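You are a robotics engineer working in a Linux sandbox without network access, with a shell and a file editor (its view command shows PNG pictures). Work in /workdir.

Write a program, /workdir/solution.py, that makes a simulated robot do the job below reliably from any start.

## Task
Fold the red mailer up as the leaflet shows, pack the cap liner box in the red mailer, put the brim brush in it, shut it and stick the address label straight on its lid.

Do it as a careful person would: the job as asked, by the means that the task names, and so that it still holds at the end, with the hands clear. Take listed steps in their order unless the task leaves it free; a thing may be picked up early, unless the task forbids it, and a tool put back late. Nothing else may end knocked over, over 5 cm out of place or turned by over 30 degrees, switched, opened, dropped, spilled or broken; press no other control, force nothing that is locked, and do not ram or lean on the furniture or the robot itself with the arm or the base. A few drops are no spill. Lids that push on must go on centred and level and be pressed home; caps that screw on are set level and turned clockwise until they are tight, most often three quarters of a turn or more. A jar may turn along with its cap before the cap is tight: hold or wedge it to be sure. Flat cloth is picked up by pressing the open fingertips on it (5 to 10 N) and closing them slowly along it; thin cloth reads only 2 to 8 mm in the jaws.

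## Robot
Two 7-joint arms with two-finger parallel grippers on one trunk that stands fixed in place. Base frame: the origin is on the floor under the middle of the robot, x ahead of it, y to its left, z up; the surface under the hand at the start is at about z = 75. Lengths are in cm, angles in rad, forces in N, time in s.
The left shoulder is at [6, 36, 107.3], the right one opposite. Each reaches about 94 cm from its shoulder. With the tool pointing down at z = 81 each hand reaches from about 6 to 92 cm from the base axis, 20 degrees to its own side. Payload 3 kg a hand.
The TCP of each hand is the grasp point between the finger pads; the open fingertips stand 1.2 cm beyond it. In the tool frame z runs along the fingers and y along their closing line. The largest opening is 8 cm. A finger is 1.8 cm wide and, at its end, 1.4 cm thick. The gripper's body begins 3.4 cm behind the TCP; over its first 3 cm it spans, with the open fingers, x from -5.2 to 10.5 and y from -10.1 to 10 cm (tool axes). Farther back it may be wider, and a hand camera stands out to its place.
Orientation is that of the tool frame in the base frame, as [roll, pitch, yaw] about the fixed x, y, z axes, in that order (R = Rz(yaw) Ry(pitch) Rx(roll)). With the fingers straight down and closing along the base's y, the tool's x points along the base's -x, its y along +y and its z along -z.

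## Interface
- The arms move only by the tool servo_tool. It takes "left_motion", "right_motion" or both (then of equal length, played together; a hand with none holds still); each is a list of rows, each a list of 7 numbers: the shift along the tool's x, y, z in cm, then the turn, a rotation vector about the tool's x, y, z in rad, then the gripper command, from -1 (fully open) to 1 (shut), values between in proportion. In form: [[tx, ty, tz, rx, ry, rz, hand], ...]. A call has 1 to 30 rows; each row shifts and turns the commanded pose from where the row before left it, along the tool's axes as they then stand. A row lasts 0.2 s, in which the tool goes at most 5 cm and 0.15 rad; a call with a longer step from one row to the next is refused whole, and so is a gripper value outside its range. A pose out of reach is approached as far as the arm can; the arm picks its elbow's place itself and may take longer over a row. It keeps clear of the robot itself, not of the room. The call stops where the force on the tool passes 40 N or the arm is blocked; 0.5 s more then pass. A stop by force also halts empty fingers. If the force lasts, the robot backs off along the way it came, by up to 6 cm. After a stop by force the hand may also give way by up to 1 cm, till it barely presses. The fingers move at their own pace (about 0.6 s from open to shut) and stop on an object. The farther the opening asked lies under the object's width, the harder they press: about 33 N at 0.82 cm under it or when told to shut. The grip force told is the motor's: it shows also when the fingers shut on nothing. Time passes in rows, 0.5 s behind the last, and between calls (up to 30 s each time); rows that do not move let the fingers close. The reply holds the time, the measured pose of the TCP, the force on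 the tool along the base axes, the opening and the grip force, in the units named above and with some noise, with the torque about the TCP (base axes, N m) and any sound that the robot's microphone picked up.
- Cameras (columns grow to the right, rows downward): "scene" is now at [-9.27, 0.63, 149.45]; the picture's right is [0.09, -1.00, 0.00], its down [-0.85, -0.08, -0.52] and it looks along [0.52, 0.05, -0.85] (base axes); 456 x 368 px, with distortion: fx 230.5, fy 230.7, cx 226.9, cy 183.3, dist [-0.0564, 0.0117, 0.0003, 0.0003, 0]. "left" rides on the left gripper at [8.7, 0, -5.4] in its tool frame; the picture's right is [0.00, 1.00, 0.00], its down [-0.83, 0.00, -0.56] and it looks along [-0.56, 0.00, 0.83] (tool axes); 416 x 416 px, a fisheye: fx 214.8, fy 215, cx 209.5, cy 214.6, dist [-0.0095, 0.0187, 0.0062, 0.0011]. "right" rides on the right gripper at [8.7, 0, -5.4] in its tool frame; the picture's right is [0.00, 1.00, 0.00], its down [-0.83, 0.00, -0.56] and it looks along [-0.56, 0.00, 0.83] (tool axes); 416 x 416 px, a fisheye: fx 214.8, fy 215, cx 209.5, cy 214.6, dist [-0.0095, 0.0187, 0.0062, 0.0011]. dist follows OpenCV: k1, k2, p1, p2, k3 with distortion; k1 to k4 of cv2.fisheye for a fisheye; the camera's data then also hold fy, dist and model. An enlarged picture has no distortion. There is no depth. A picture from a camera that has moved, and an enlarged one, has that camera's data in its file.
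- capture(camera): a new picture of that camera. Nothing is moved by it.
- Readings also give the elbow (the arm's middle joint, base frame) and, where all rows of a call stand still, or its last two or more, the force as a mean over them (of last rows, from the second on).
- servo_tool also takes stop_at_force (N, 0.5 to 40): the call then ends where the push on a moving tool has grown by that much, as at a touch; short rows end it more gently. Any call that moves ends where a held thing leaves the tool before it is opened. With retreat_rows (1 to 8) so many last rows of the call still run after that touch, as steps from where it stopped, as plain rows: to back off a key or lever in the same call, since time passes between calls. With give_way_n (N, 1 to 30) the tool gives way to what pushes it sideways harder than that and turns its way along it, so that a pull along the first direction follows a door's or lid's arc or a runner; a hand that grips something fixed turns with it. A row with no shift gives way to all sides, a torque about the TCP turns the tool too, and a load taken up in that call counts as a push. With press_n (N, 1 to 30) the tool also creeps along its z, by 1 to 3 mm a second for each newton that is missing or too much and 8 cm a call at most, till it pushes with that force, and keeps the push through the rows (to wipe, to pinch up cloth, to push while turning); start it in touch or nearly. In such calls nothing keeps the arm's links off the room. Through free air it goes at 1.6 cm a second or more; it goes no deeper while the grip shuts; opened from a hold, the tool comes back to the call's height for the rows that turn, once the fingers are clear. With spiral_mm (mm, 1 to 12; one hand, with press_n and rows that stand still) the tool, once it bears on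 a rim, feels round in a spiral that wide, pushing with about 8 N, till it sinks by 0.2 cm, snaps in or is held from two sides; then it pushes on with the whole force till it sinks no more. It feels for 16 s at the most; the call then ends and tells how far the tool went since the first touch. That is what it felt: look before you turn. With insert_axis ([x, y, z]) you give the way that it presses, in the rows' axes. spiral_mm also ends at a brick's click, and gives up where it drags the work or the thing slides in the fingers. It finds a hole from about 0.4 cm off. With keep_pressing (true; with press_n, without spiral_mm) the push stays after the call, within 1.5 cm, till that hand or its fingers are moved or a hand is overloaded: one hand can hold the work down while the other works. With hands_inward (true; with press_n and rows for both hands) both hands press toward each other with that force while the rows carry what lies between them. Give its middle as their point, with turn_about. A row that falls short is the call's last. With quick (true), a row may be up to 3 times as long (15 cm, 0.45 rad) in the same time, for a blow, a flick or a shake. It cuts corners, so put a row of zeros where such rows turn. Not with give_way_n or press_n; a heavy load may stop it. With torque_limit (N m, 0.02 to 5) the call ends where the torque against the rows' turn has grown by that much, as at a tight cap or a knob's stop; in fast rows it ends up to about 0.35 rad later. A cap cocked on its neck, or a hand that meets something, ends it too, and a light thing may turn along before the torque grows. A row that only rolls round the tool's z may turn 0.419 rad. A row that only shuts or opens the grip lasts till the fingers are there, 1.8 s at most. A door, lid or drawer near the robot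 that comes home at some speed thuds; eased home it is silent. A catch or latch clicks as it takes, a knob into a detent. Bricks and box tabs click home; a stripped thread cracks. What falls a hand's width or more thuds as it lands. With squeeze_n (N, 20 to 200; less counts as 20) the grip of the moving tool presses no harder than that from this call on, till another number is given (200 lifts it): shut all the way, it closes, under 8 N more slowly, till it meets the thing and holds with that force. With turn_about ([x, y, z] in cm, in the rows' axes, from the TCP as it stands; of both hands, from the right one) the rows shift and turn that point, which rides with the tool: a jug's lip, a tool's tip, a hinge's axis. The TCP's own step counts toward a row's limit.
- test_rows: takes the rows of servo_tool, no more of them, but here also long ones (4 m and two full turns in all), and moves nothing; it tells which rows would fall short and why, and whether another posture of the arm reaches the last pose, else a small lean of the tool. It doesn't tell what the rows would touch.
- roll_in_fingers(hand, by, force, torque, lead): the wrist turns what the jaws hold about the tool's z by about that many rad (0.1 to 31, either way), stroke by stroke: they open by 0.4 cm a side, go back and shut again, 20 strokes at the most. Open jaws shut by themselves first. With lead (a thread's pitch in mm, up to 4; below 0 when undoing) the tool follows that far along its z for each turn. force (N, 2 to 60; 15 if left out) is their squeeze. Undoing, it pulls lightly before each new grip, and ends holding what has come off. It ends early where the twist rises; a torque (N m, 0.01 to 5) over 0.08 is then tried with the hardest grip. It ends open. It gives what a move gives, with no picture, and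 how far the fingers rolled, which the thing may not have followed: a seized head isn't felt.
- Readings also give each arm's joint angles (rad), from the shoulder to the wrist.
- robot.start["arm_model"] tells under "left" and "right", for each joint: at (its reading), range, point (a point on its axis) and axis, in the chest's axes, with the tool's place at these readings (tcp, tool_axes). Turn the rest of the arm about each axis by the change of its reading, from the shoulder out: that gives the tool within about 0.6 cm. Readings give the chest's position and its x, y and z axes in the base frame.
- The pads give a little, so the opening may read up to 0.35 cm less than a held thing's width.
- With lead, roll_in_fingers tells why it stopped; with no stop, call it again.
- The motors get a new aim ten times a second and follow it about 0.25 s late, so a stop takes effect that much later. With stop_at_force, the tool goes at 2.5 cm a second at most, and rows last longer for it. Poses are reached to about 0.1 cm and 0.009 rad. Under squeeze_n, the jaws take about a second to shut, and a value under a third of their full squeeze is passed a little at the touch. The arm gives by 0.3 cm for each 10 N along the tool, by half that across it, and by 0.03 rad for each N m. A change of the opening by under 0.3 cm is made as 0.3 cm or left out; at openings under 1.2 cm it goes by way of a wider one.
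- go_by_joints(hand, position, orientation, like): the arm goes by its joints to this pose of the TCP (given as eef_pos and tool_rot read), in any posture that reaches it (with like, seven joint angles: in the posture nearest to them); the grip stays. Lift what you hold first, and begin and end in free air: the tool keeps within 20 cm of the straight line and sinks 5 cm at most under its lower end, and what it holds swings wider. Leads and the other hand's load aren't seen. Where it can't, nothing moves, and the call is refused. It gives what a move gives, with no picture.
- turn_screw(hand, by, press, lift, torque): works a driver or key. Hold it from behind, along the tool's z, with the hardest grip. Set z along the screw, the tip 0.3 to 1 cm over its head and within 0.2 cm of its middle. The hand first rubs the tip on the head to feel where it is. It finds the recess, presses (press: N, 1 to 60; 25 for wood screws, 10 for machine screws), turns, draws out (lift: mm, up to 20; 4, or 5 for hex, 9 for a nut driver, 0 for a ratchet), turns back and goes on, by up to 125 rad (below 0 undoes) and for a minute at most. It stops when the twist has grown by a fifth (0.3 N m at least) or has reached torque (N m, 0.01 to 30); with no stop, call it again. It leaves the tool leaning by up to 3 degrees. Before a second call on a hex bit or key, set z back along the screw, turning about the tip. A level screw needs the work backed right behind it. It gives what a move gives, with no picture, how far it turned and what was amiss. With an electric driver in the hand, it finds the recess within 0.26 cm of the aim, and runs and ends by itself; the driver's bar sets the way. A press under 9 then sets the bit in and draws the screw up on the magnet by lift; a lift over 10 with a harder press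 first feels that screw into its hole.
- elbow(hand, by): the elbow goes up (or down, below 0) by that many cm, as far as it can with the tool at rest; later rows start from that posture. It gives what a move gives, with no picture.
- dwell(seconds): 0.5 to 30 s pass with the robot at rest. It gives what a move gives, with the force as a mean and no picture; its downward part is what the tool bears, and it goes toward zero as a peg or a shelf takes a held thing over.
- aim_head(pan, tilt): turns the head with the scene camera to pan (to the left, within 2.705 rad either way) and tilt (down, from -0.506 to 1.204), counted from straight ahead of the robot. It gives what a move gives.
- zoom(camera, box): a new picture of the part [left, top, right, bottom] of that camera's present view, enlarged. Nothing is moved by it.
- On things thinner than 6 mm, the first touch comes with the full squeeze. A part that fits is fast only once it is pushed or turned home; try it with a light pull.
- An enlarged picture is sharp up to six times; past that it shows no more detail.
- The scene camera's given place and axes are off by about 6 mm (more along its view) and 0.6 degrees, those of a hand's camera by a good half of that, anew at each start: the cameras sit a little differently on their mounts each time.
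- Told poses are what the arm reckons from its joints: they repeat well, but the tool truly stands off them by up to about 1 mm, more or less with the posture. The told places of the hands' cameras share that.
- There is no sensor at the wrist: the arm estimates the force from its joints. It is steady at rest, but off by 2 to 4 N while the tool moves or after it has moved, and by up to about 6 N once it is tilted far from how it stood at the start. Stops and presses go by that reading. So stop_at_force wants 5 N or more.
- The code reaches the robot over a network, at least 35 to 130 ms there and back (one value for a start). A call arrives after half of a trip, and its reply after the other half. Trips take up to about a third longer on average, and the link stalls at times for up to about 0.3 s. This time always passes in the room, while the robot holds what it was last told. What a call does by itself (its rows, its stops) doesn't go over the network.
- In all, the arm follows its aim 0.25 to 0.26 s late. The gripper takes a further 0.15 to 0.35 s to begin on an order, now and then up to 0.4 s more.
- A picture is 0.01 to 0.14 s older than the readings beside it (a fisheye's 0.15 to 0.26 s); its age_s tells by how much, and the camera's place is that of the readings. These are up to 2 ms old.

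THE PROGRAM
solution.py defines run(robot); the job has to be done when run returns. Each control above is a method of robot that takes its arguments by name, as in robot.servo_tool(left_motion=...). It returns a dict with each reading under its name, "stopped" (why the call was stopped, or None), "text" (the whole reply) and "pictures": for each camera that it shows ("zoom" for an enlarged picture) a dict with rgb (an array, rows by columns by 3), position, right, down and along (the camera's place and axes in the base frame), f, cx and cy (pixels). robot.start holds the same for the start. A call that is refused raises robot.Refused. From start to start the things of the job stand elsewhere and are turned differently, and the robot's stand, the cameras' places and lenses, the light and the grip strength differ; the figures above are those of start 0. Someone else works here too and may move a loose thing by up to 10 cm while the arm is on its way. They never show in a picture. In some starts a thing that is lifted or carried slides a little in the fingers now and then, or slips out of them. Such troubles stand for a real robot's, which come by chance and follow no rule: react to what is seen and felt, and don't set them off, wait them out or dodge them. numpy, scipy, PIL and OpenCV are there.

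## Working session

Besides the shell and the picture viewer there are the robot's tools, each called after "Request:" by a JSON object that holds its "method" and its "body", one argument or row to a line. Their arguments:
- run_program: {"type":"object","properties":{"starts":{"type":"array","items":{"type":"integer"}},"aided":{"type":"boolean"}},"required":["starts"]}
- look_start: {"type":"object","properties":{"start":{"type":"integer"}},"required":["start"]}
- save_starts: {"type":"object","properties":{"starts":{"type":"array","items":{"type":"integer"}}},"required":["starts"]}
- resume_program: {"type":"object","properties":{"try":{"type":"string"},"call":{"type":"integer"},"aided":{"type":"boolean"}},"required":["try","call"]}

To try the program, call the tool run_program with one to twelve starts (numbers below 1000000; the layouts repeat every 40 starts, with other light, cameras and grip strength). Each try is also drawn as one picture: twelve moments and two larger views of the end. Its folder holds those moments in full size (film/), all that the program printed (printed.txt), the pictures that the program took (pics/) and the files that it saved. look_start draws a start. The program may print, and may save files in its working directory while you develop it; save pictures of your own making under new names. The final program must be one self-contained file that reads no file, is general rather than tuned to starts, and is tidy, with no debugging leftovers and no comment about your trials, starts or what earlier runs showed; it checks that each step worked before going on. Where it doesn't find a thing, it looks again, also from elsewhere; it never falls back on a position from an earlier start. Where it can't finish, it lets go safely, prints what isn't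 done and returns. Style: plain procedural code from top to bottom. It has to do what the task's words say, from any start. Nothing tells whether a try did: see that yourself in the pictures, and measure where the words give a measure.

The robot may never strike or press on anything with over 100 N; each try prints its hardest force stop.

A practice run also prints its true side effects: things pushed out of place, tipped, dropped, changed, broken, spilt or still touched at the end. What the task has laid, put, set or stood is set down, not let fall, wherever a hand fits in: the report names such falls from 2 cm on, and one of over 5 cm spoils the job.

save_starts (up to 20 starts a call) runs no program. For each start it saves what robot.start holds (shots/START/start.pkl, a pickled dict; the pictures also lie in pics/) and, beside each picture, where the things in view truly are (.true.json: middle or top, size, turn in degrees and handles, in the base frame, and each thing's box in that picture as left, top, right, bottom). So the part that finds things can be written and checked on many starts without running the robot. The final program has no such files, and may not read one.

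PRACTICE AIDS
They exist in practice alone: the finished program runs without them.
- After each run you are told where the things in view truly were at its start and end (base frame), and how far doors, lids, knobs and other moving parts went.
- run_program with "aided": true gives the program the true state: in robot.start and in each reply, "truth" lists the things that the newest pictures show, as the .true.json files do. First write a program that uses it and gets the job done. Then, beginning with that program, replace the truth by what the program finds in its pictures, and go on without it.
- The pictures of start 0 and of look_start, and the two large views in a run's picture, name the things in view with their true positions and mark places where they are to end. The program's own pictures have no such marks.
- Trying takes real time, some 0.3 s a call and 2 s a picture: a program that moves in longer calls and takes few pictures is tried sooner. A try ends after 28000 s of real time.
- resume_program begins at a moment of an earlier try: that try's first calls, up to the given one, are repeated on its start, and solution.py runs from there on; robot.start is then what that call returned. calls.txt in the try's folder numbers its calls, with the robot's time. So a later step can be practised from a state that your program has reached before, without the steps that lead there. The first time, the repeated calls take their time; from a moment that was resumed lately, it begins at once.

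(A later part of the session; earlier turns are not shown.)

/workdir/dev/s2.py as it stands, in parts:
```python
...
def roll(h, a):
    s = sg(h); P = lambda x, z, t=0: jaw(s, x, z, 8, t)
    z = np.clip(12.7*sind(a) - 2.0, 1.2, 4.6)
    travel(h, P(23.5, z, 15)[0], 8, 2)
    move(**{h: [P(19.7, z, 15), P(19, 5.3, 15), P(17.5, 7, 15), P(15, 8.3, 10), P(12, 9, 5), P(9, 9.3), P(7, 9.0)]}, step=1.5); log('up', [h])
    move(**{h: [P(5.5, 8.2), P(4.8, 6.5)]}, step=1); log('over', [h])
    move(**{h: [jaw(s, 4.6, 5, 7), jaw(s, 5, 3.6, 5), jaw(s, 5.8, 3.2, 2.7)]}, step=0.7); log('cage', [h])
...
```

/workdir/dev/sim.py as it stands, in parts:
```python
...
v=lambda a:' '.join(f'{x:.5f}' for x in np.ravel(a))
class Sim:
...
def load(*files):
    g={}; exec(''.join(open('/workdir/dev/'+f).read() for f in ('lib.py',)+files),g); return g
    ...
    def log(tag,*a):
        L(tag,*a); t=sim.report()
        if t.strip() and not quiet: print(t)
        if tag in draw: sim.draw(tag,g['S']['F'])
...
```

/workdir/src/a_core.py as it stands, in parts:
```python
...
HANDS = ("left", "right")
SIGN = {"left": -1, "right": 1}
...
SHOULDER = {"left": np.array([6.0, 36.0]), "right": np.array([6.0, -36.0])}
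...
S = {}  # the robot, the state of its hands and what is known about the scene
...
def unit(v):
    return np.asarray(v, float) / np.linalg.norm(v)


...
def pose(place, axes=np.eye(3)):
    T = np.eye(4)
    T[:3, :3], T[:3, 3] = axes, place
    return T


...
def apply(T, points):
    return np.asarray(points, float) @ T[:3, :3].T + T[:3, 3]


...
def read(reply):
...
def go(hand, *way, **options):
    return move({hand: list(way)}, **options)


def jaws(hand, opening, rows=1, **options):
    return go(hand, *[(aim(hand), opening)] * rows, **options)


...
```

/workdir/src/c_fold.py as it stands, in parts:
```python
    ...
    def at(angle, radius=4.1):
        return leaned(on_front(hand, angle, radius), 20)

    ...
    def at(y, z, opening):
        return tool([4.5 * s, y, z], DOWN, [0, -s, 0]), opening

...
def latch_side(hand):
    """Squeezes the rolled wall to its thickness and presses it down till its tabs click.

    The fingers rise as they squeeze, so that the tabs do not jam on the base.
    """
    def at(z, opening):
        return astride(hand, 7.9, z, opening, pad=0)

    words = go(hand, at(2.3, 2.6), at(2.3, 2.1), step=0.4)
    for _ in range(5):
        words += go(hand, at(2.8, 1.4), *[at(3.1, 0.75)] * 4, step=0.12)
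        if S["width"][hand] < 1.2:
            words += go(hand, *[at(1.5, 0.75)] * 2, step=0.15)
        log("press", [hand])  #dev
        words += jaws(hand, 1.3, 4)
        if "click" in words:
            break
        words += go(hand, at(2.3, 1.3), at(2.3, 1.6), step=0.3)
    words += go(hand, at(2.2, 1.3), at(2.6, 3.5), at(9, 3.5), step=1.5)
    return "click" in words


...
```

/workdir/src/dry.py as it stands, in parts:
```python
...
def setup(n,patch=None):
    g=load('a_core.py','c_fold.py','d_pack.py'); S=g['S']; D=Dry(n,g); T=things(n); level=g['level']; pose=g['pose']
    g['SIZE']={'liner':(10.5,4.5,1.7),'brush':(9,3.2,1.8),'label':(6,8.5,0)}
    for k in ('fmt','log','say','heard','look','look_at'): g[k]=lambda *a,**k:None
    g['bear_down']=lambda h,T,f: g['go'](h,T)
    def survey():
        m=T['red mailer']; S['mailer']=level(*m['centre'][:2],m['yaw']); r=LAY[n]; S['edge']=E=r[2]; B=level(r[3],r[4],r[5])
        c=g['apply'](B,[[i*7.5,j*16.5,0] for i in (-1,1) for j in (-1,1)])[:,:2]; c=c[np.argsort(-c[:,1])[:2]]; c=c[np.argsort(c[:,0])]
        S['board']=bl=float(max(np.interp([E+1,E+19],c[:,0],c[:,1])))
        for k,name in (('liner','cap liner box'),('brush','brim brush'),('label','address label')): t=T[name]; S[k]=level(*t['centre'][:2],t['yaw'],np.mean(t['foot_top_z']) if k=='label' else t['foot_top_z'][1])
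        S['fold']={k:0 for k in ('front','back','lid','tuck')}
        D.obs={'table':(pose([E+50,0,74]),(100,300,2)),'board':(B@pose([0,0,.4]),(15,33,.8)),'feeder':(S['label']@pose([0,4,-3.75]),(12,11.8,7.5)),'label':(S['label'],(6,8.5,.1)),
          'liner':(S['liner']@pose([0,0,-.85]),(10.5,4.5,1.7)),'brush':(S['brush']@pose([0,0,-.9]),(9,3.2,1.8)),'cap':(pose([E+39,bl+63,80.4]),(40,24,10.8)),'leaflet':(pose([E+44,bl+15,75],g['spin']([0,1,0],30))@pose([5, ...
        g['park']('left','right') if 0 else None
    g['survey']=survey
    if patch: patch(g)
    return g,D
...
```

```bash
cd /workdir; ./ll 1 "STOP|SETB|CLICK|>>|cage" | cut -c1-100; R=$(ls runs | tail -1); ./lat $R 117 121 l; ./lat $R 135 143 r
```

```text
== 082_start33 142 331.1 s dw
[cage] #116 L[-7.1,-1.1,3.4] f[-2,0,5] w2.73 d[0.00,-0.10]0.0 Lf=89 Lb=91 Lo=90 Lt=95 Li=54 
  >> 119 heard: click
CLICK True
[cage] #135 R[7.2,-1.0,3.4] f[4,-0,6] w2.77 d[-0.05,0.41]0.0 B=89 tuck=-0 Rf=89 Rb=89 Ro=89 Rt=98 Ri
  >> 138 heard: click
CLICK True
[SETBACK end] #142 L[-3.7,4.9,19.1] f[-2,-0,4] w0.29 R[19.0,-5.4,21.0] f[0,0,-0] w3.45 d[0.00,0.00]0
11:56:58
117 cmd2.10 w2.22 g2.9 [-7.37,-1.09,2.51] [6,-2,6] o89.1 t96.0 i65.7 F90 B85 tab 5.66,0.20  
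118 cmd0.75 w0.95 g8.9 [-7.90,-0.99,3.01] [-3,-1,-3] o90.0 t70.6 i109.5 F90 B85 tab 7.70,0.13  
119 cmd0.75 w0.95 g9.2 [-7.95,-0.92,2.01] [-3,-2,14] o90.3 t81.2 i99.1 F90 B88 tab 7.69,0.01 CLICK 
120 cmd1.30 w1.25 g0.2 [-7.97,-0.82,2.04] [1,0,1] o89.6 t80.9 i98.3 F90 B88 tab 7.57,0.02  
121 cmd3.50 w3.54 g0.0 [-7.84,-1.07,8.93] [0,-0,-1] o89.6 t80.9 i98.3 F90 B88 tab 7.57,0.02  
135 cmd2.70 w2.77 g2.2 [7.27,-1.43,3.38] [4,-0,6] o89.2 t98.5 i49.5 F90 B89 tab 4.30,0.83  
136 cmd2.10 w2.27 g4.8 [7.44,-1.57,2.45] [-4,1,3] o89.1 t97.3 i63.9 F90 B90 tab 5.61,0.21  
137 cmd0.75 w0.92 g10.7 [8.11,-1.24,2.95] [3,-1,-4] o90.2 t70.3 i109.7 F90 B90 tab 7.69,0.13  
138 cmd0.75 w0.95 g11.4 [8.10,-1.45,2.27] [5,-3,16] o90.3 t79.8 i100.6 F90 B90 tab 7.71,0.03 CLICK 
139 cmd1.30 w1.25 g0.1 [7.97,-1.39,2.27] [1,1,1] o89.6 t79.5 i99.7 F90 B90 tab 7.57,0.04  
140 cmd3.50 w3.45 g0.0 [7.92,-1.59,8.94] [-0,1,-1] o89.6 t79.5 i99.7 F90 B90 tab 7.57,0.04  
141 cmd3.50 w3.45 g0.1 [18.99,-5.40,20.97] [0,0,-0] o89.6 t79.5 i99.7 F90 B90 tab 7.57,0.04  
142 dwell w3.45 g0.0 [18.99,-5.40,20.98] [0,0,-0] o89.6 t79.5 i99.7 F90 B90 tab 7.57,0.04  
```

```bash
cd /workdir/src; python - <<'E'
s=open('c_fold.py').read()
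a=s.index('        if S["width"][hand] < 1.2:\n            words += go(hand, *[at(1.5'); b=s.index('        if "click" in words:\n            break\n        words += go(hand, at(2.3, 1.3)')
s=s[:a]+'''        if S["width"][hand] < 1.2:
            words += go(hand, at(1.7, 0.75), step=0.15)
            words += jaws(hand, 1.2, 3)
            words += go(hand, at(2.1, 1.2), *[at(1.35, 1.2)] * 2, step=0.15)
        log("press", [hand])  #dev
'''+s[b:]
s=s.replace("words += go(hand, at(2.3, 1.3), at(2.3, 1.6), step=0.3)","words += go(hand, *[at(2.3, 1.6)] * 2, step=0.3)")
open('c_fold.py','w').write(s)
E
cd ..; sed -n '/^PAN/,/^[a-z]/p' dev/sim.py | head -40; python - <<'E'
import pickle,glob,cv2,numpy as np
for f in sorted(glob.glob('runs/077_start32/look*.pkl')):
    L=pickle.load(open(f,'rb')); print(f[-6:-4],L['kind'][:3],int(L['time']),','.join(h.replace('right ','R').replace('left ','L') for h in L.get('hinges',())),end=' | ')
ims=[]
for i in (9,13):
    L=pickle.load(open(f'runs/077_start32/look{i:02d}.pkl','rb'))
    ims.append(np.hstack([cv2.resize(L['views'][k]['rgb'],(456,456),interpolation=cv2.INTER_CUBIC) for k in('left','scene','right')]))
cv2.imwrite('m.png',np.vstack(ims)[...,::-1]); print({k:(v if k!='rgb' else v.shape) for k,v in L['views']['scene'].items()})
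E
```

```text
PAN=[('base',None,None,None,rect(-8.32,8.32,-4.9,4.9),0),
 ('front wall','base',(0,-4.9),(-1,0),rect(-8.15,8.15,-11,-4.9),16.3),
 ('back wall','base',(0,4.9),(1,0),rect(-8.15,8.15,4.9,11),16.3),
 ('lid','back wall',(0,11),(1,0),rect(-7.35,7.35,11,20.46),14.7),
 ('tuck flap','lid',(0,20.46),(1,0),[(-6.8,20.46),(6.8,20.46),(6.8,24.3),(6.2,25.6),(4.8,26.1),(-4.8,26.1),(-6.2,25.6),(-6.8,24.3)],13.6)]
for s,n in ((-1,'left'),(1,'right')):
01 loo 3  | 02 loo 7  | 03 loo 10  | 04 loo 15  | 05 loo 26  | 06 loo 30  | 07 loo 39  | 08 loo 53 front | 09 loo 94 front,back | 10 loo 124 front,back | 11 loo 156 front,back | 12 loo 164  | 13 loo 172 front | 14 loo 179  | 15 loo 182 back | 16 loo 234 front,back,Rfront ear,Rback ear,Router | 17 loo 241  | 18 loo 248 back | 19 loo 299 back,Lfront ear,Lback ear,Louter | 20 loo 332 back,lid,Router | 21 loo 339 Router | 22 loo 365 back,lid | 23 loo 390 lid,Rwing | 24 loo 418 lid,Lwing,Rwing | 25 loo 454 lid,tuck | 26 lin 460  | 27 loo 472  | 28 loo 481  | 29 bru 486  | 30 loo 498  | 31 loo 507  | 32 loo 545 lid | 33 lab 554  | 34 loo 568  | 35 loo 598  | {'position': array([-8.1200e+00, -6.0000e-02,  1.5086e+02]), 'right': array([-0.0077, -1.    ,  0.    ]), 'down': array([-0.7422,  0.0057, -0.6702]), 'along': array([ 0.6702, -0.0051, -0.7422]), 'f': 553.6, 'cx': 342.7, 'cy': 176.4, 'age_s': 0.044, 'rgb': (373, 456, 3)}
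```

View /workdir/m.png

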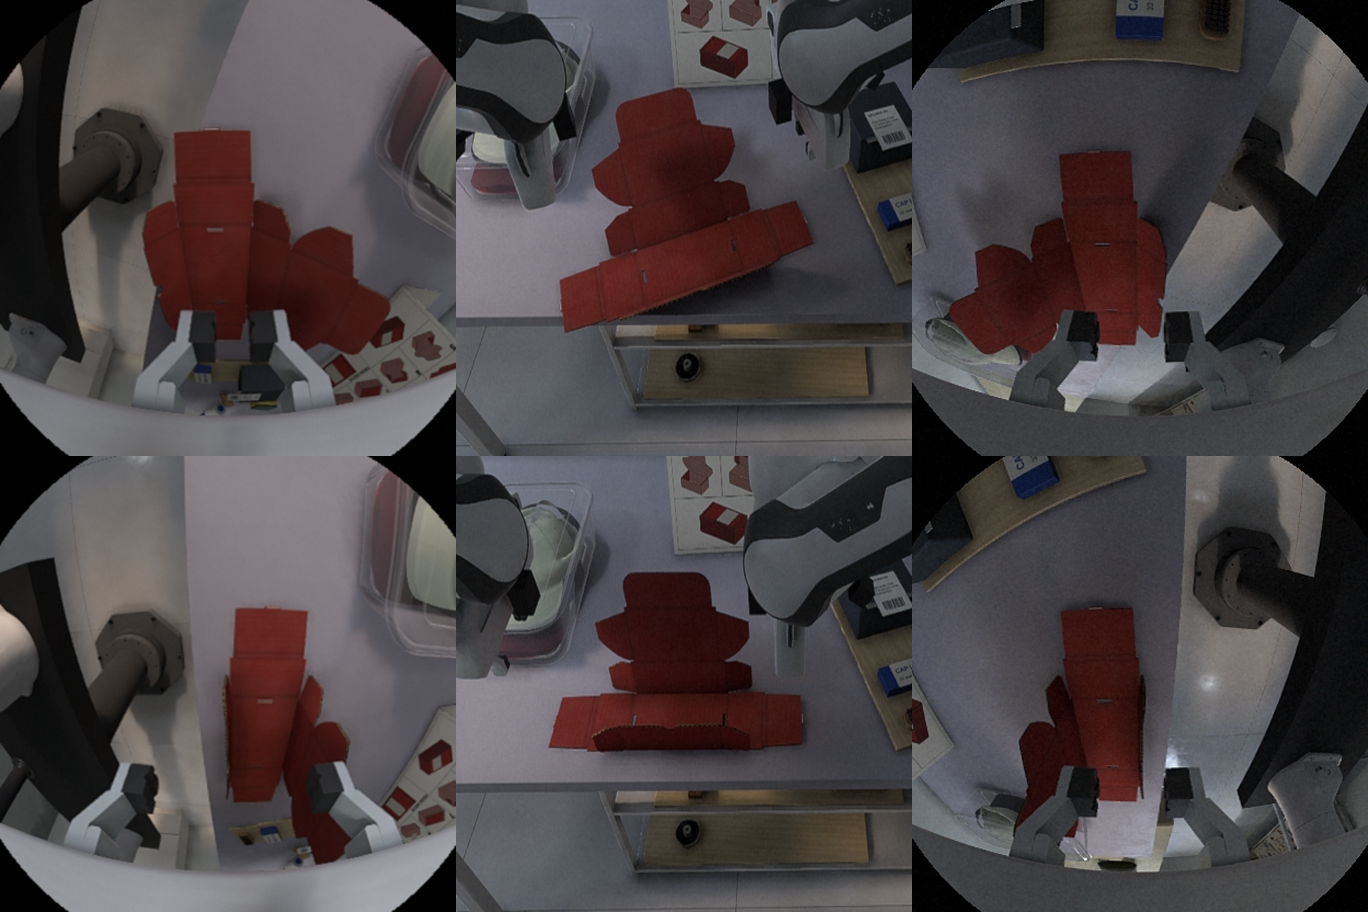

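```bash
cd /workdir; sed -n '/^for s,n in/,/^[a-zA-Z]/p' dev/sim.py | head -12 | cut -c1-220; python - <<'E'
import pickle,glob,cv2,numpy as np
ims=[]
for i in (21,27,34):
    L=pickle.load(open(f'runs/077_start32/look{i:02d}.pkl','rb'))
    ims.append(np.hstack([cv2.resize(L['views'][k]['rgb'],(420,420),interpolation=cv2.INTER_CUBIC) for k in('left','scene','right')]))
cv2.imwrite('m.png',np.vstack(ims)[...,::-1]); print({k:(v if k!='rgb' else v.shape) for k,v in L['views']['left'].items()})
E
```

```text
for s,n in ((-1,'left'),(1,'right')):
    m=lambda P,t=1:[(s*x,t*y) for x,y in P]; ear=[(8,5.25),(12.2,5.25),(12.55,5.6),(12.55,9.3),(10.1,10.75),(8,10.85)]
    PAN+=[(n+' front ear','front wall',(8*s,-8),(0,-s),m(ear,-1),5.6),(n+' back ear','back wall',(8*s,8),(0,-s),m(ear),5.6),
     (n+' outer wall','base',(8.32*s,0),(0,-s),m(rect(8.32,14.43,-5.07,5.07)),10),(n+' wall top',n+' outer wall',(14.43*s,0),(0,-s),m(rect(14.43,15.1,-4.65,4.65)),9.3),
     (n+' inner wall',n+' wall top',(15.1*s,0),(0,-s),m([(15.1,-4.62),(21.03,-4.35),(21.03,4.35),(15.1,4.62)]),9.3),
     (n+' lid wing','lid',(7.2*s,15),(0,-s),m([(7.2,11.3),(8.6,11.75),(10.1,12.8),(11.4,14),(12.5,15.4),(12.5,18.1),(7.2,19.9)]),8.6)]
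FING=[(x*a,y,z) for a in (-1,1) for x,y,z in ((0.88,0,1.2),(0.88,0.8,1.2),(0.6,1.35,1.2),(0.9,1.45,0.2),(1.0,2.6,-2.4),(1.05,2.6,-4),(1.05,0,-4))]
{'position': array([ 45.39,  41.69, 102.6 ]), 'right': array([ 1.e+00, -9.e-04, -1.e-04]), 'down': array([-6.000e-04, -8.267e-01,  5.626e-01]), 'along': array([-6.000e-04, -5.626e-01, -8.267e-01]), 'f': 214.8, 'cx': 209.5, 'cy': 214.6, 'fy': 215.0, 'dist': array([-0.0095,  0.0187,  0.0062,  0.0011]), 'model': 'fisheye', 'age_s': 0.193, 'rgb': (416, 416, 3)}
```

View /workdir/m.png

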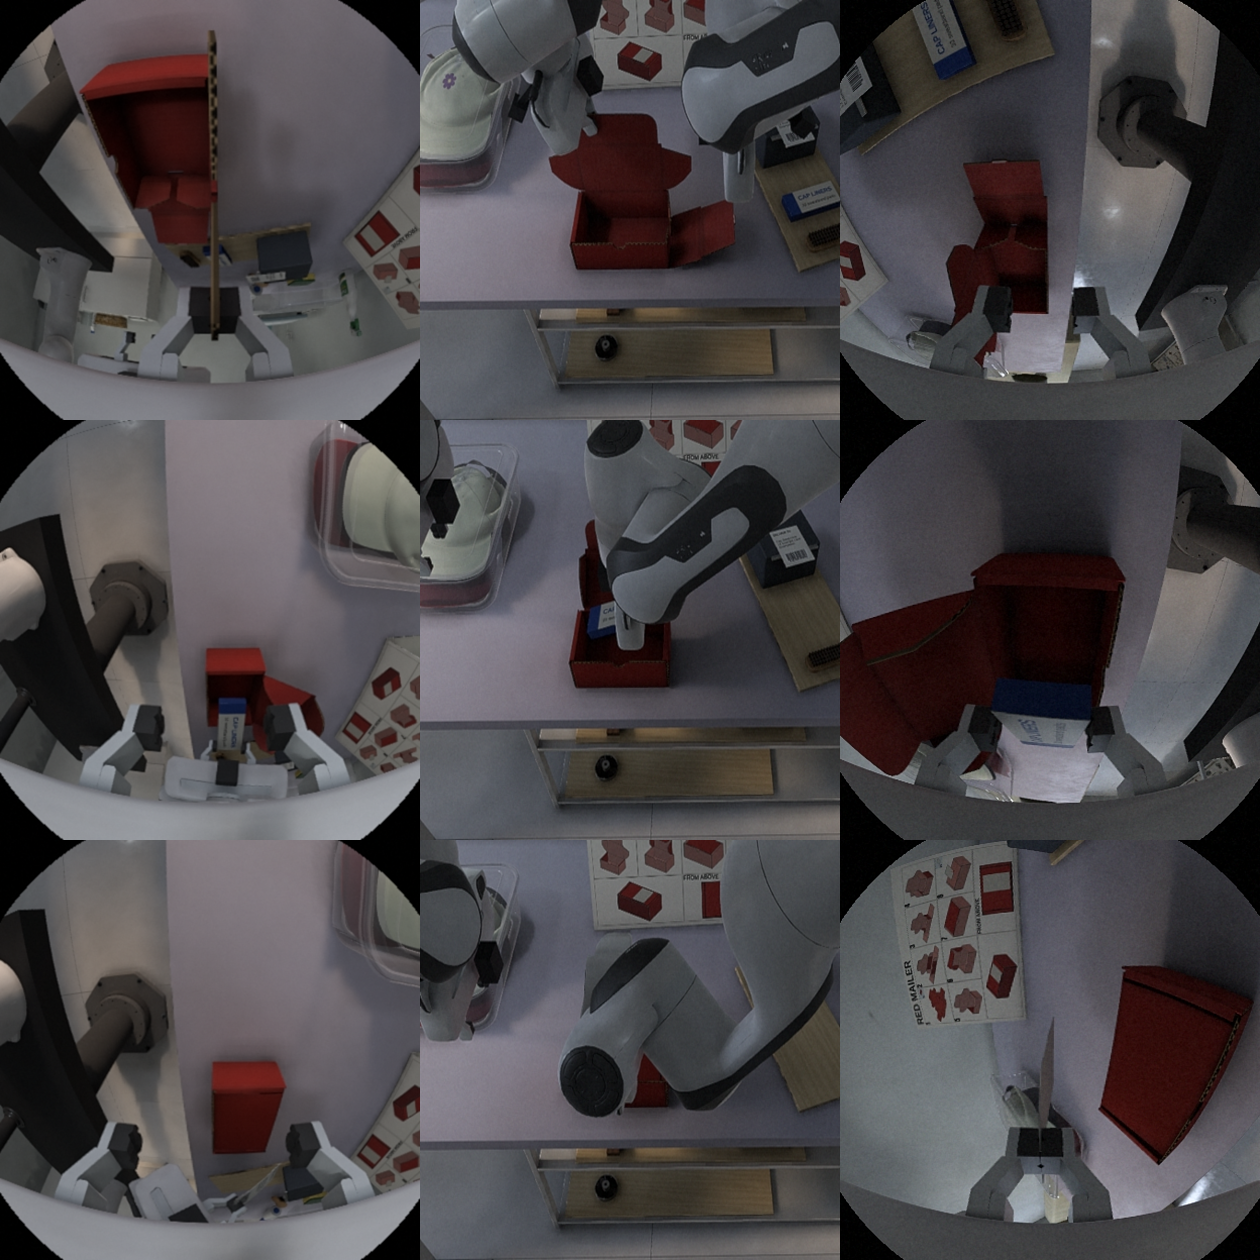

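```bash
cd /workdir; python - <<'E'
import pickle,glob,cv2,numpy as np
rows=[]
for r in ('077_start32','077_start7','077_start13'):
    ims=[]
    for f in sorted(glob.glob(f'runs/{r}/look*.pkl')):
        L=pickle.load(open(f,'rb'))
        if L['kind']!='look':
            ims.append([v['rgb'] for k,v in L['views'].items() if k!='scene'][0][20:380,28:388])
    ims.append(pickle.load(open(f'runs/{r}/look01.pkl','rb'))['views']['right']['rgb'][20:380,28:388])
    rows.append(np.hstack(ims))
im=np.vstack(rows); im=(255*(im/255.)**0.75).astype(np.uint8)
cv2.imwrite('m.png',im[...,::-1])
E
```

```text
(no output)
```

View /workdir/m.png

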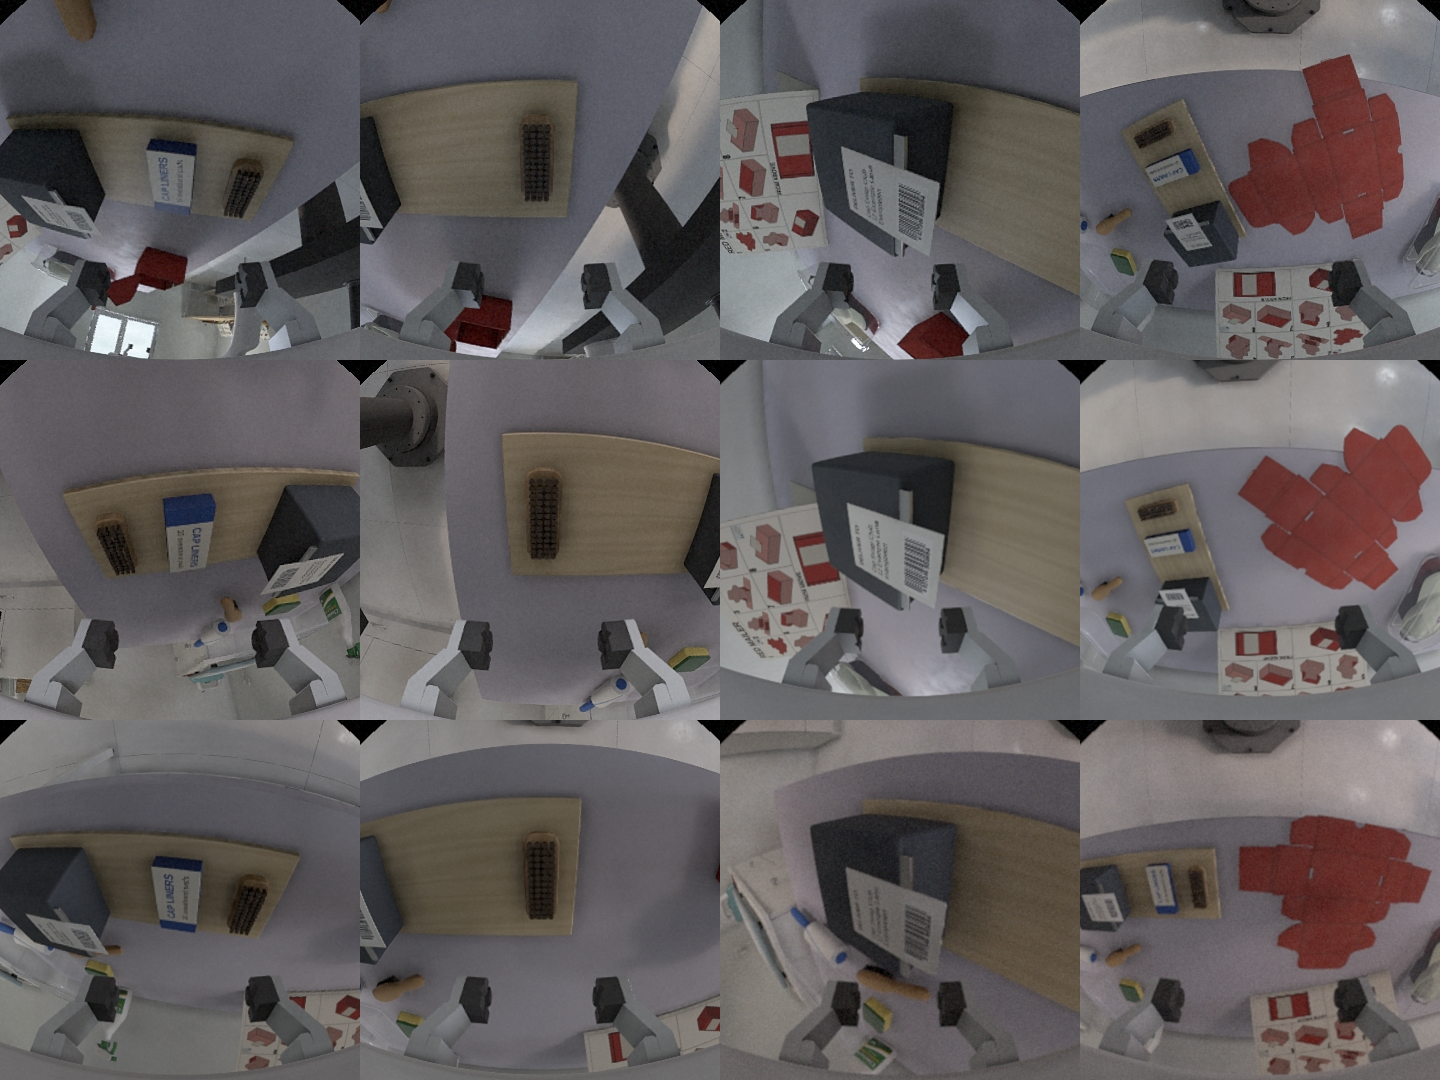

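```bash
cd /workdir/src; cat > b_see.py <<'E'


# ---------------------------------------------------------------- cameras

def project(view, points):
    """The pixels at which a view shows points of the base frame."""
    local = (points - view["frame"][:3, 3]) @ view["frame"][:3, :3]
    if view["fisheye"] is None:
        scale = 1 / np.maximum(local[..., 2], 1)
    else:
        radial = np.hypot(local[..., 0], local[..., 1]) + 1e-9
        angle = np.minimum(np.arctan2(radial, local[..., 2]), 1.6)
        scale = angle * np.polyval([*view["fisheye"][::-1], 1], angle ** 2) / radial
    return local[..., :2] * scale[..., None] * view["focal"] + view["centre"]


def sample(image, pixels, outside=0):
    flat = pixels.reshape(-1, 2).astype(np.float32)
    padded = np.resize(flat, (len(flat) // 1000 + 1, 1000, 2))
    values = cv2.remap(image, padded, None, cv2.INTER_LINEAR, borderValue=(outside,) * 3)
    return values.reshape(-1, *image.shape[2:])[:len(flat)].reshape(pixels.shape[:-1] + image.shape[2:])


def robot_balls(hand, own_camera):
    """Centres and radii of balls that cover an arm, or just the fingers for its own camera."""
    half = S["width"][hand] / 2
    balls = [(0, s * (half + y), z, r) for s in (-1, 1) for y, z, r in
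             ((0.7, 0.6, 1.2), (0.8, -0.6, 1.3), (1.4, -1.6, 1.5), (1.6, -3, 1.6))]
    if not own_camera:
        balls += [(0, y, z, 3.2) for y in np.linspace(-8, 8, 7) for z in (-5.8, -9)]
        balls += [(9.4, 0, -6.5, 3.4), (5, 0, -8, 3), (-3.5, 0, -7, 3), (0, 0, -13.5, 6), (0, 0, -19, 7)]
    balls = np.array(balls)
    centres, radii = apply(S["at"][hand], balls[:, :3]), balls[:, 3]
    if not own_camera:
        wrist, elbow = apply(S["at"][hand], [0, 0, -25]), S["elbow"][hand]
        links = [np.linspace(wrist, elbow, 10), np.linspace(elbow, [*SHOULDER[hand], 107], 7)]
        centres, radii = np.vstack([centres, *links]), np.r_[radii, [9.5] * 17]
    return centres, radii


def prepare(camera, picture):
    """A view: a picture with its corrected camera, its red parts and the parts that the robot hides."""
    frame = pose(picture["position"], np.column_stack([picture[k] for k in ("right", "down", "along")]))
    rgb = cv2.GaussianBlur(picture["rgb"].astype(np.float32), (0, 0), 0.7)
    view = dict(camera=camera, frame=frame @ S["correction"][camera], rgb=rgb, fisheye=picture.get("dist"),
                focal=np.array([picture["f"], picture.get("fy", picture["f"])]), centre=np.array([picture["cx"], picture["cy"]]))
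    r, g, b = cv2.split(cv2.GaussianBlur(rgb, (0, 0), 0.7))
    view["red"] = np.float32(r > 1.0 * (g + b) + 3)
    view["redness"] = rgb[..., 0] - 1.25 * rgb[..., 1]
    blind = np.zeros(rgb.shape[:2], np.float32)
    if camera in HANDS:
        rows, columns = np.indices(blind.shape)
        blind[(np.hypot(columns - picture["cx"], rows - picture["cy"]) > 1.08 * picture["f"])
              | (rows > picture["cy"] + 0.6 * picture["f"])] = 1
    for hand in HANDS:
        centres, radii = robot_balls(hand, hand == camera)
        local = apply(np.linalg.inv(view["frame"]), centres)
        reach = local[:, 2] if camera == "scene" else np.linalg.norm(local, axis=1)
        for pixel, radius, distance in zip(project(view, centres)[local[:, 2] > 2], radii[local[:, 2] > 2], reach[local[:, 2] > 2]):
            cv2.circle(blind, tuple(map(int, pixel)), int(1.05 * picture["f"] * radius / distance), 1, -1)
    view["blind"] = blind
    return view


# ---------------------------------------------------------------- the mailer's shape

def oblong(x0, x1, y0, y1):
    return [(x0, y0), (x1, y0), (x1, y1), (x0, y1)]


def blank_panels():
    """name: (parent, a point on its hinge, the hinge's direction, outline), all in the flat blank."""
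    tuck = [(6.8, 20.46), (6.8, 24.3), (6.2, 25.6), (4.8, 26.1)]
    panels = {
        "base": (None, (0, 0), (1, 0), oblong(-8.32, 8.32, -4.9, 4.9)),
        "front": ("base", (0, -4.9), (-1, 0), oblong(-8.15, 8.15, -11, -4.9)),
        "back": ("base", (0, 4.9), (1, 0), oblong(-8.15, 8.15, 4.9, 11)),
        "lid": ("back", (0, 11), (1, 0), oblong(-7.35, 7.35, 11, 20.46)),
        "tuck": ("lid", (0, 20.46), (1, 0), tuck + [(-x, y) for x, y in tuck[::-1]]),
    }
    ear = [(8, 5.25), (12.2, 5.25), (12.55, 5.6), (12.55, 9.3), (10.1, 10.75), (8, 10.85)]
    wing = [(7.2, 11.3), (8.6, 11.75), (10.1, 12.8), (11.4, 14), (12.5, 15.4), (12.5, 18.1), (7.2, 19.9)]
    for side, s in SIGN.items():
        for name, parent, outline in (
                ("front ear", "front", [(x, -y) for x, y in ear]), ("back ear", "back", ear), ("wing", "lid", wing),
                ("outer", "base", oblong(8.32, 14.43, -5.07, 5.07)), ("top", side + " outer", oblong(14.43, 15.1, -4.65, 4.65)),
                ("inner", side + " top", [(15.1, -4.62), (21.1, -4.35), (21.1, 4.35), (15.1, 4.62)])):
            panels[f"{side} {name}"] = (parent, (s * outline[0][0], 0), (0, -s), [(s * x, y) for x, y in outline])
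    return panels


def rim(outline):
    """Points along an outline, anticlockwise, and its direction at each of them."""
    corners = np.array(outline, float)
    if cv2.contourArea(np.float32(corners), True) < 0:
        corners = corners[::-1]
    points, directions = [], []
    for a, b in zip(corners, np.roll(corners, -1, 0)):
        count = int(np.linalg.norm(b - a) / 0.6) + 1
        points += [(*(a + (b - a) * k / count), 0) for k in range(count)]
        directions += [(*unit(b - a), 0)] * count
    return np.array(points), np.array(directions)


PANELS = blank_panels()
HINGES = list(PANELS)[1:]
RIMS = {name: rim(panel[3]) for name, panel in PANELS.items()}
CARD = 0.3


def panel_frames(mailer, fold):
    """For each panel, the pose that takes it from the flat blank to where it is."""
    frames = {"base": mailer}
    for name in HINGES:
        parent, point, axis, _ = PANELS[name]
        turn, point = cv2.Rodrigues(np.radians(fold[name]) * np.array([*axis, 0.0]))[0], np.array([*point, CARD / 2])
        frames[name] = frames[parent] @ pose(point - turn @ point, turn)
    return frames


def faces(view, frames):
    """For each panel, the rim of the face that a view sees, and which face that is (1: the inner one)."""
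    for name, T in frames.items():
        side = 1 if (view["frame"][:3, 3] - T[:3, 3]) @ T[:3, 2] > CARD / 2 else -1
        yield name, apply(T, RIMS[name][0] + [0, 0, CARD * (side > 0)]), side


def silhouette(view, rims):
    drawn = np.zeros(view["red"].shape, np.uint8)
    pixels = np.int32(16 * project(view, np.vstack(rims)).clip(-2000, 2000))
    for polygon in np.split(pixels, np.cumsum([len(points) for points in rims])[:-1]):
        cv2.fillPoly(drawn, [polygon], 1, shift=4)
    return drawn
E
cat > /workdir/dev/vt.py <<'E'
"""offline bench for the vision"""
import pickle,glob,sys,numpy as np,cv2,os
sys.path.insert(0,'/workdir/dev')
def load(files=('a_core.py','b_see.py','b_find.py','z_dev.py')):
    g={}; exec(''.join(open('/workdir/src/'+f).read() for f in files if os.path.exists('/workdir/src/'+f)),g)
    g['say']=lambda *a:None
    g['S']['correction']={c:np.eye(4) for c in('left','right','scene')}
    return g
_el={}
def elbows(run):
    if run not in _el:
        d={}
        with open(f'/workdir/runs/{run}/tape.pkl','rb') as f:
            while 1:
                try: n,k,r=pickle.load(f)
                except EOFError: break
                if 'left_elbow' in r: d[r['time']]={h:np.array(r[h+'_elbow']) for h in('left','right')}
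        _el[run]=d
    return _el[run]
def look(g,run,i):
    L=pickle.load(open(f'/workdir/runs/{run}/look{i:02d}.pkl','rb')); S=g['S']
    if 'elbow' not in L:
        try: L['elbow']=elbows(run)[L['time']]
        except Exception:
            import geo; L['elbow']={h:geo.fk(h,np.array(L['q'][h]))[1][3] for h in('left','right')}
    S.update(at=L['at'],width=L['width'],elbow=L['elbow']); g['TRUTH'].clear(); g['TRUTH'].update(L['truth'])
    return L,[g['prepare'](c,p) for c,p in L['views'].items()]
def count(run): return len(glob.glob(f'/workdir/runs/{run}/look*.pkl'))
def draw(g,v,mailer,fold,size=420):
    im=(255*(v['rgb']/255.)**.7).astype(np.uint8); im[v['blind']>0]//=2; im[v['blind']>0,2]+=50
    k=size/im.shape[0]; im=cv2.resize(im,None,fx=k,fy=k,interpolation=cv2.INTER_CUBIC)
    for n,P,s in g['faces'](v,g['panel_frames'](mailer,fold)):
        cv2.polylines(im,[np.int32(16*((g['project'](v,P).clip(-900,900)+.5)*k-.5))],True,(0,255,0),1,cv2.LINE_AA,4)
    w=im.shape[1]; return im[:,(w-size)//2:(w-size)//2+size]
E
cd /workdir; python - <<'E'
import sys; sys.path.insert(0,'dev'); from vt import *
g=load(); rows=[]
for run,i in (('077_start7',20),('077_start13',17),('077_start6',22)):
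    L,V=look(g,run,i); fold={k:0 for k in g['HINGES']}; fold.update(g['true_folds']())
    ims=[]
    for v in (V[0],V[2],V[1]):
        im=draw(g,v,g['true_mailer'](),fold,400); ims.append(im)
    rows.append(np.hstack(ims))
cv2.imwrite('m.png',np.vstack(rows)[...,::-1])
E
```

```text
(no output)
```

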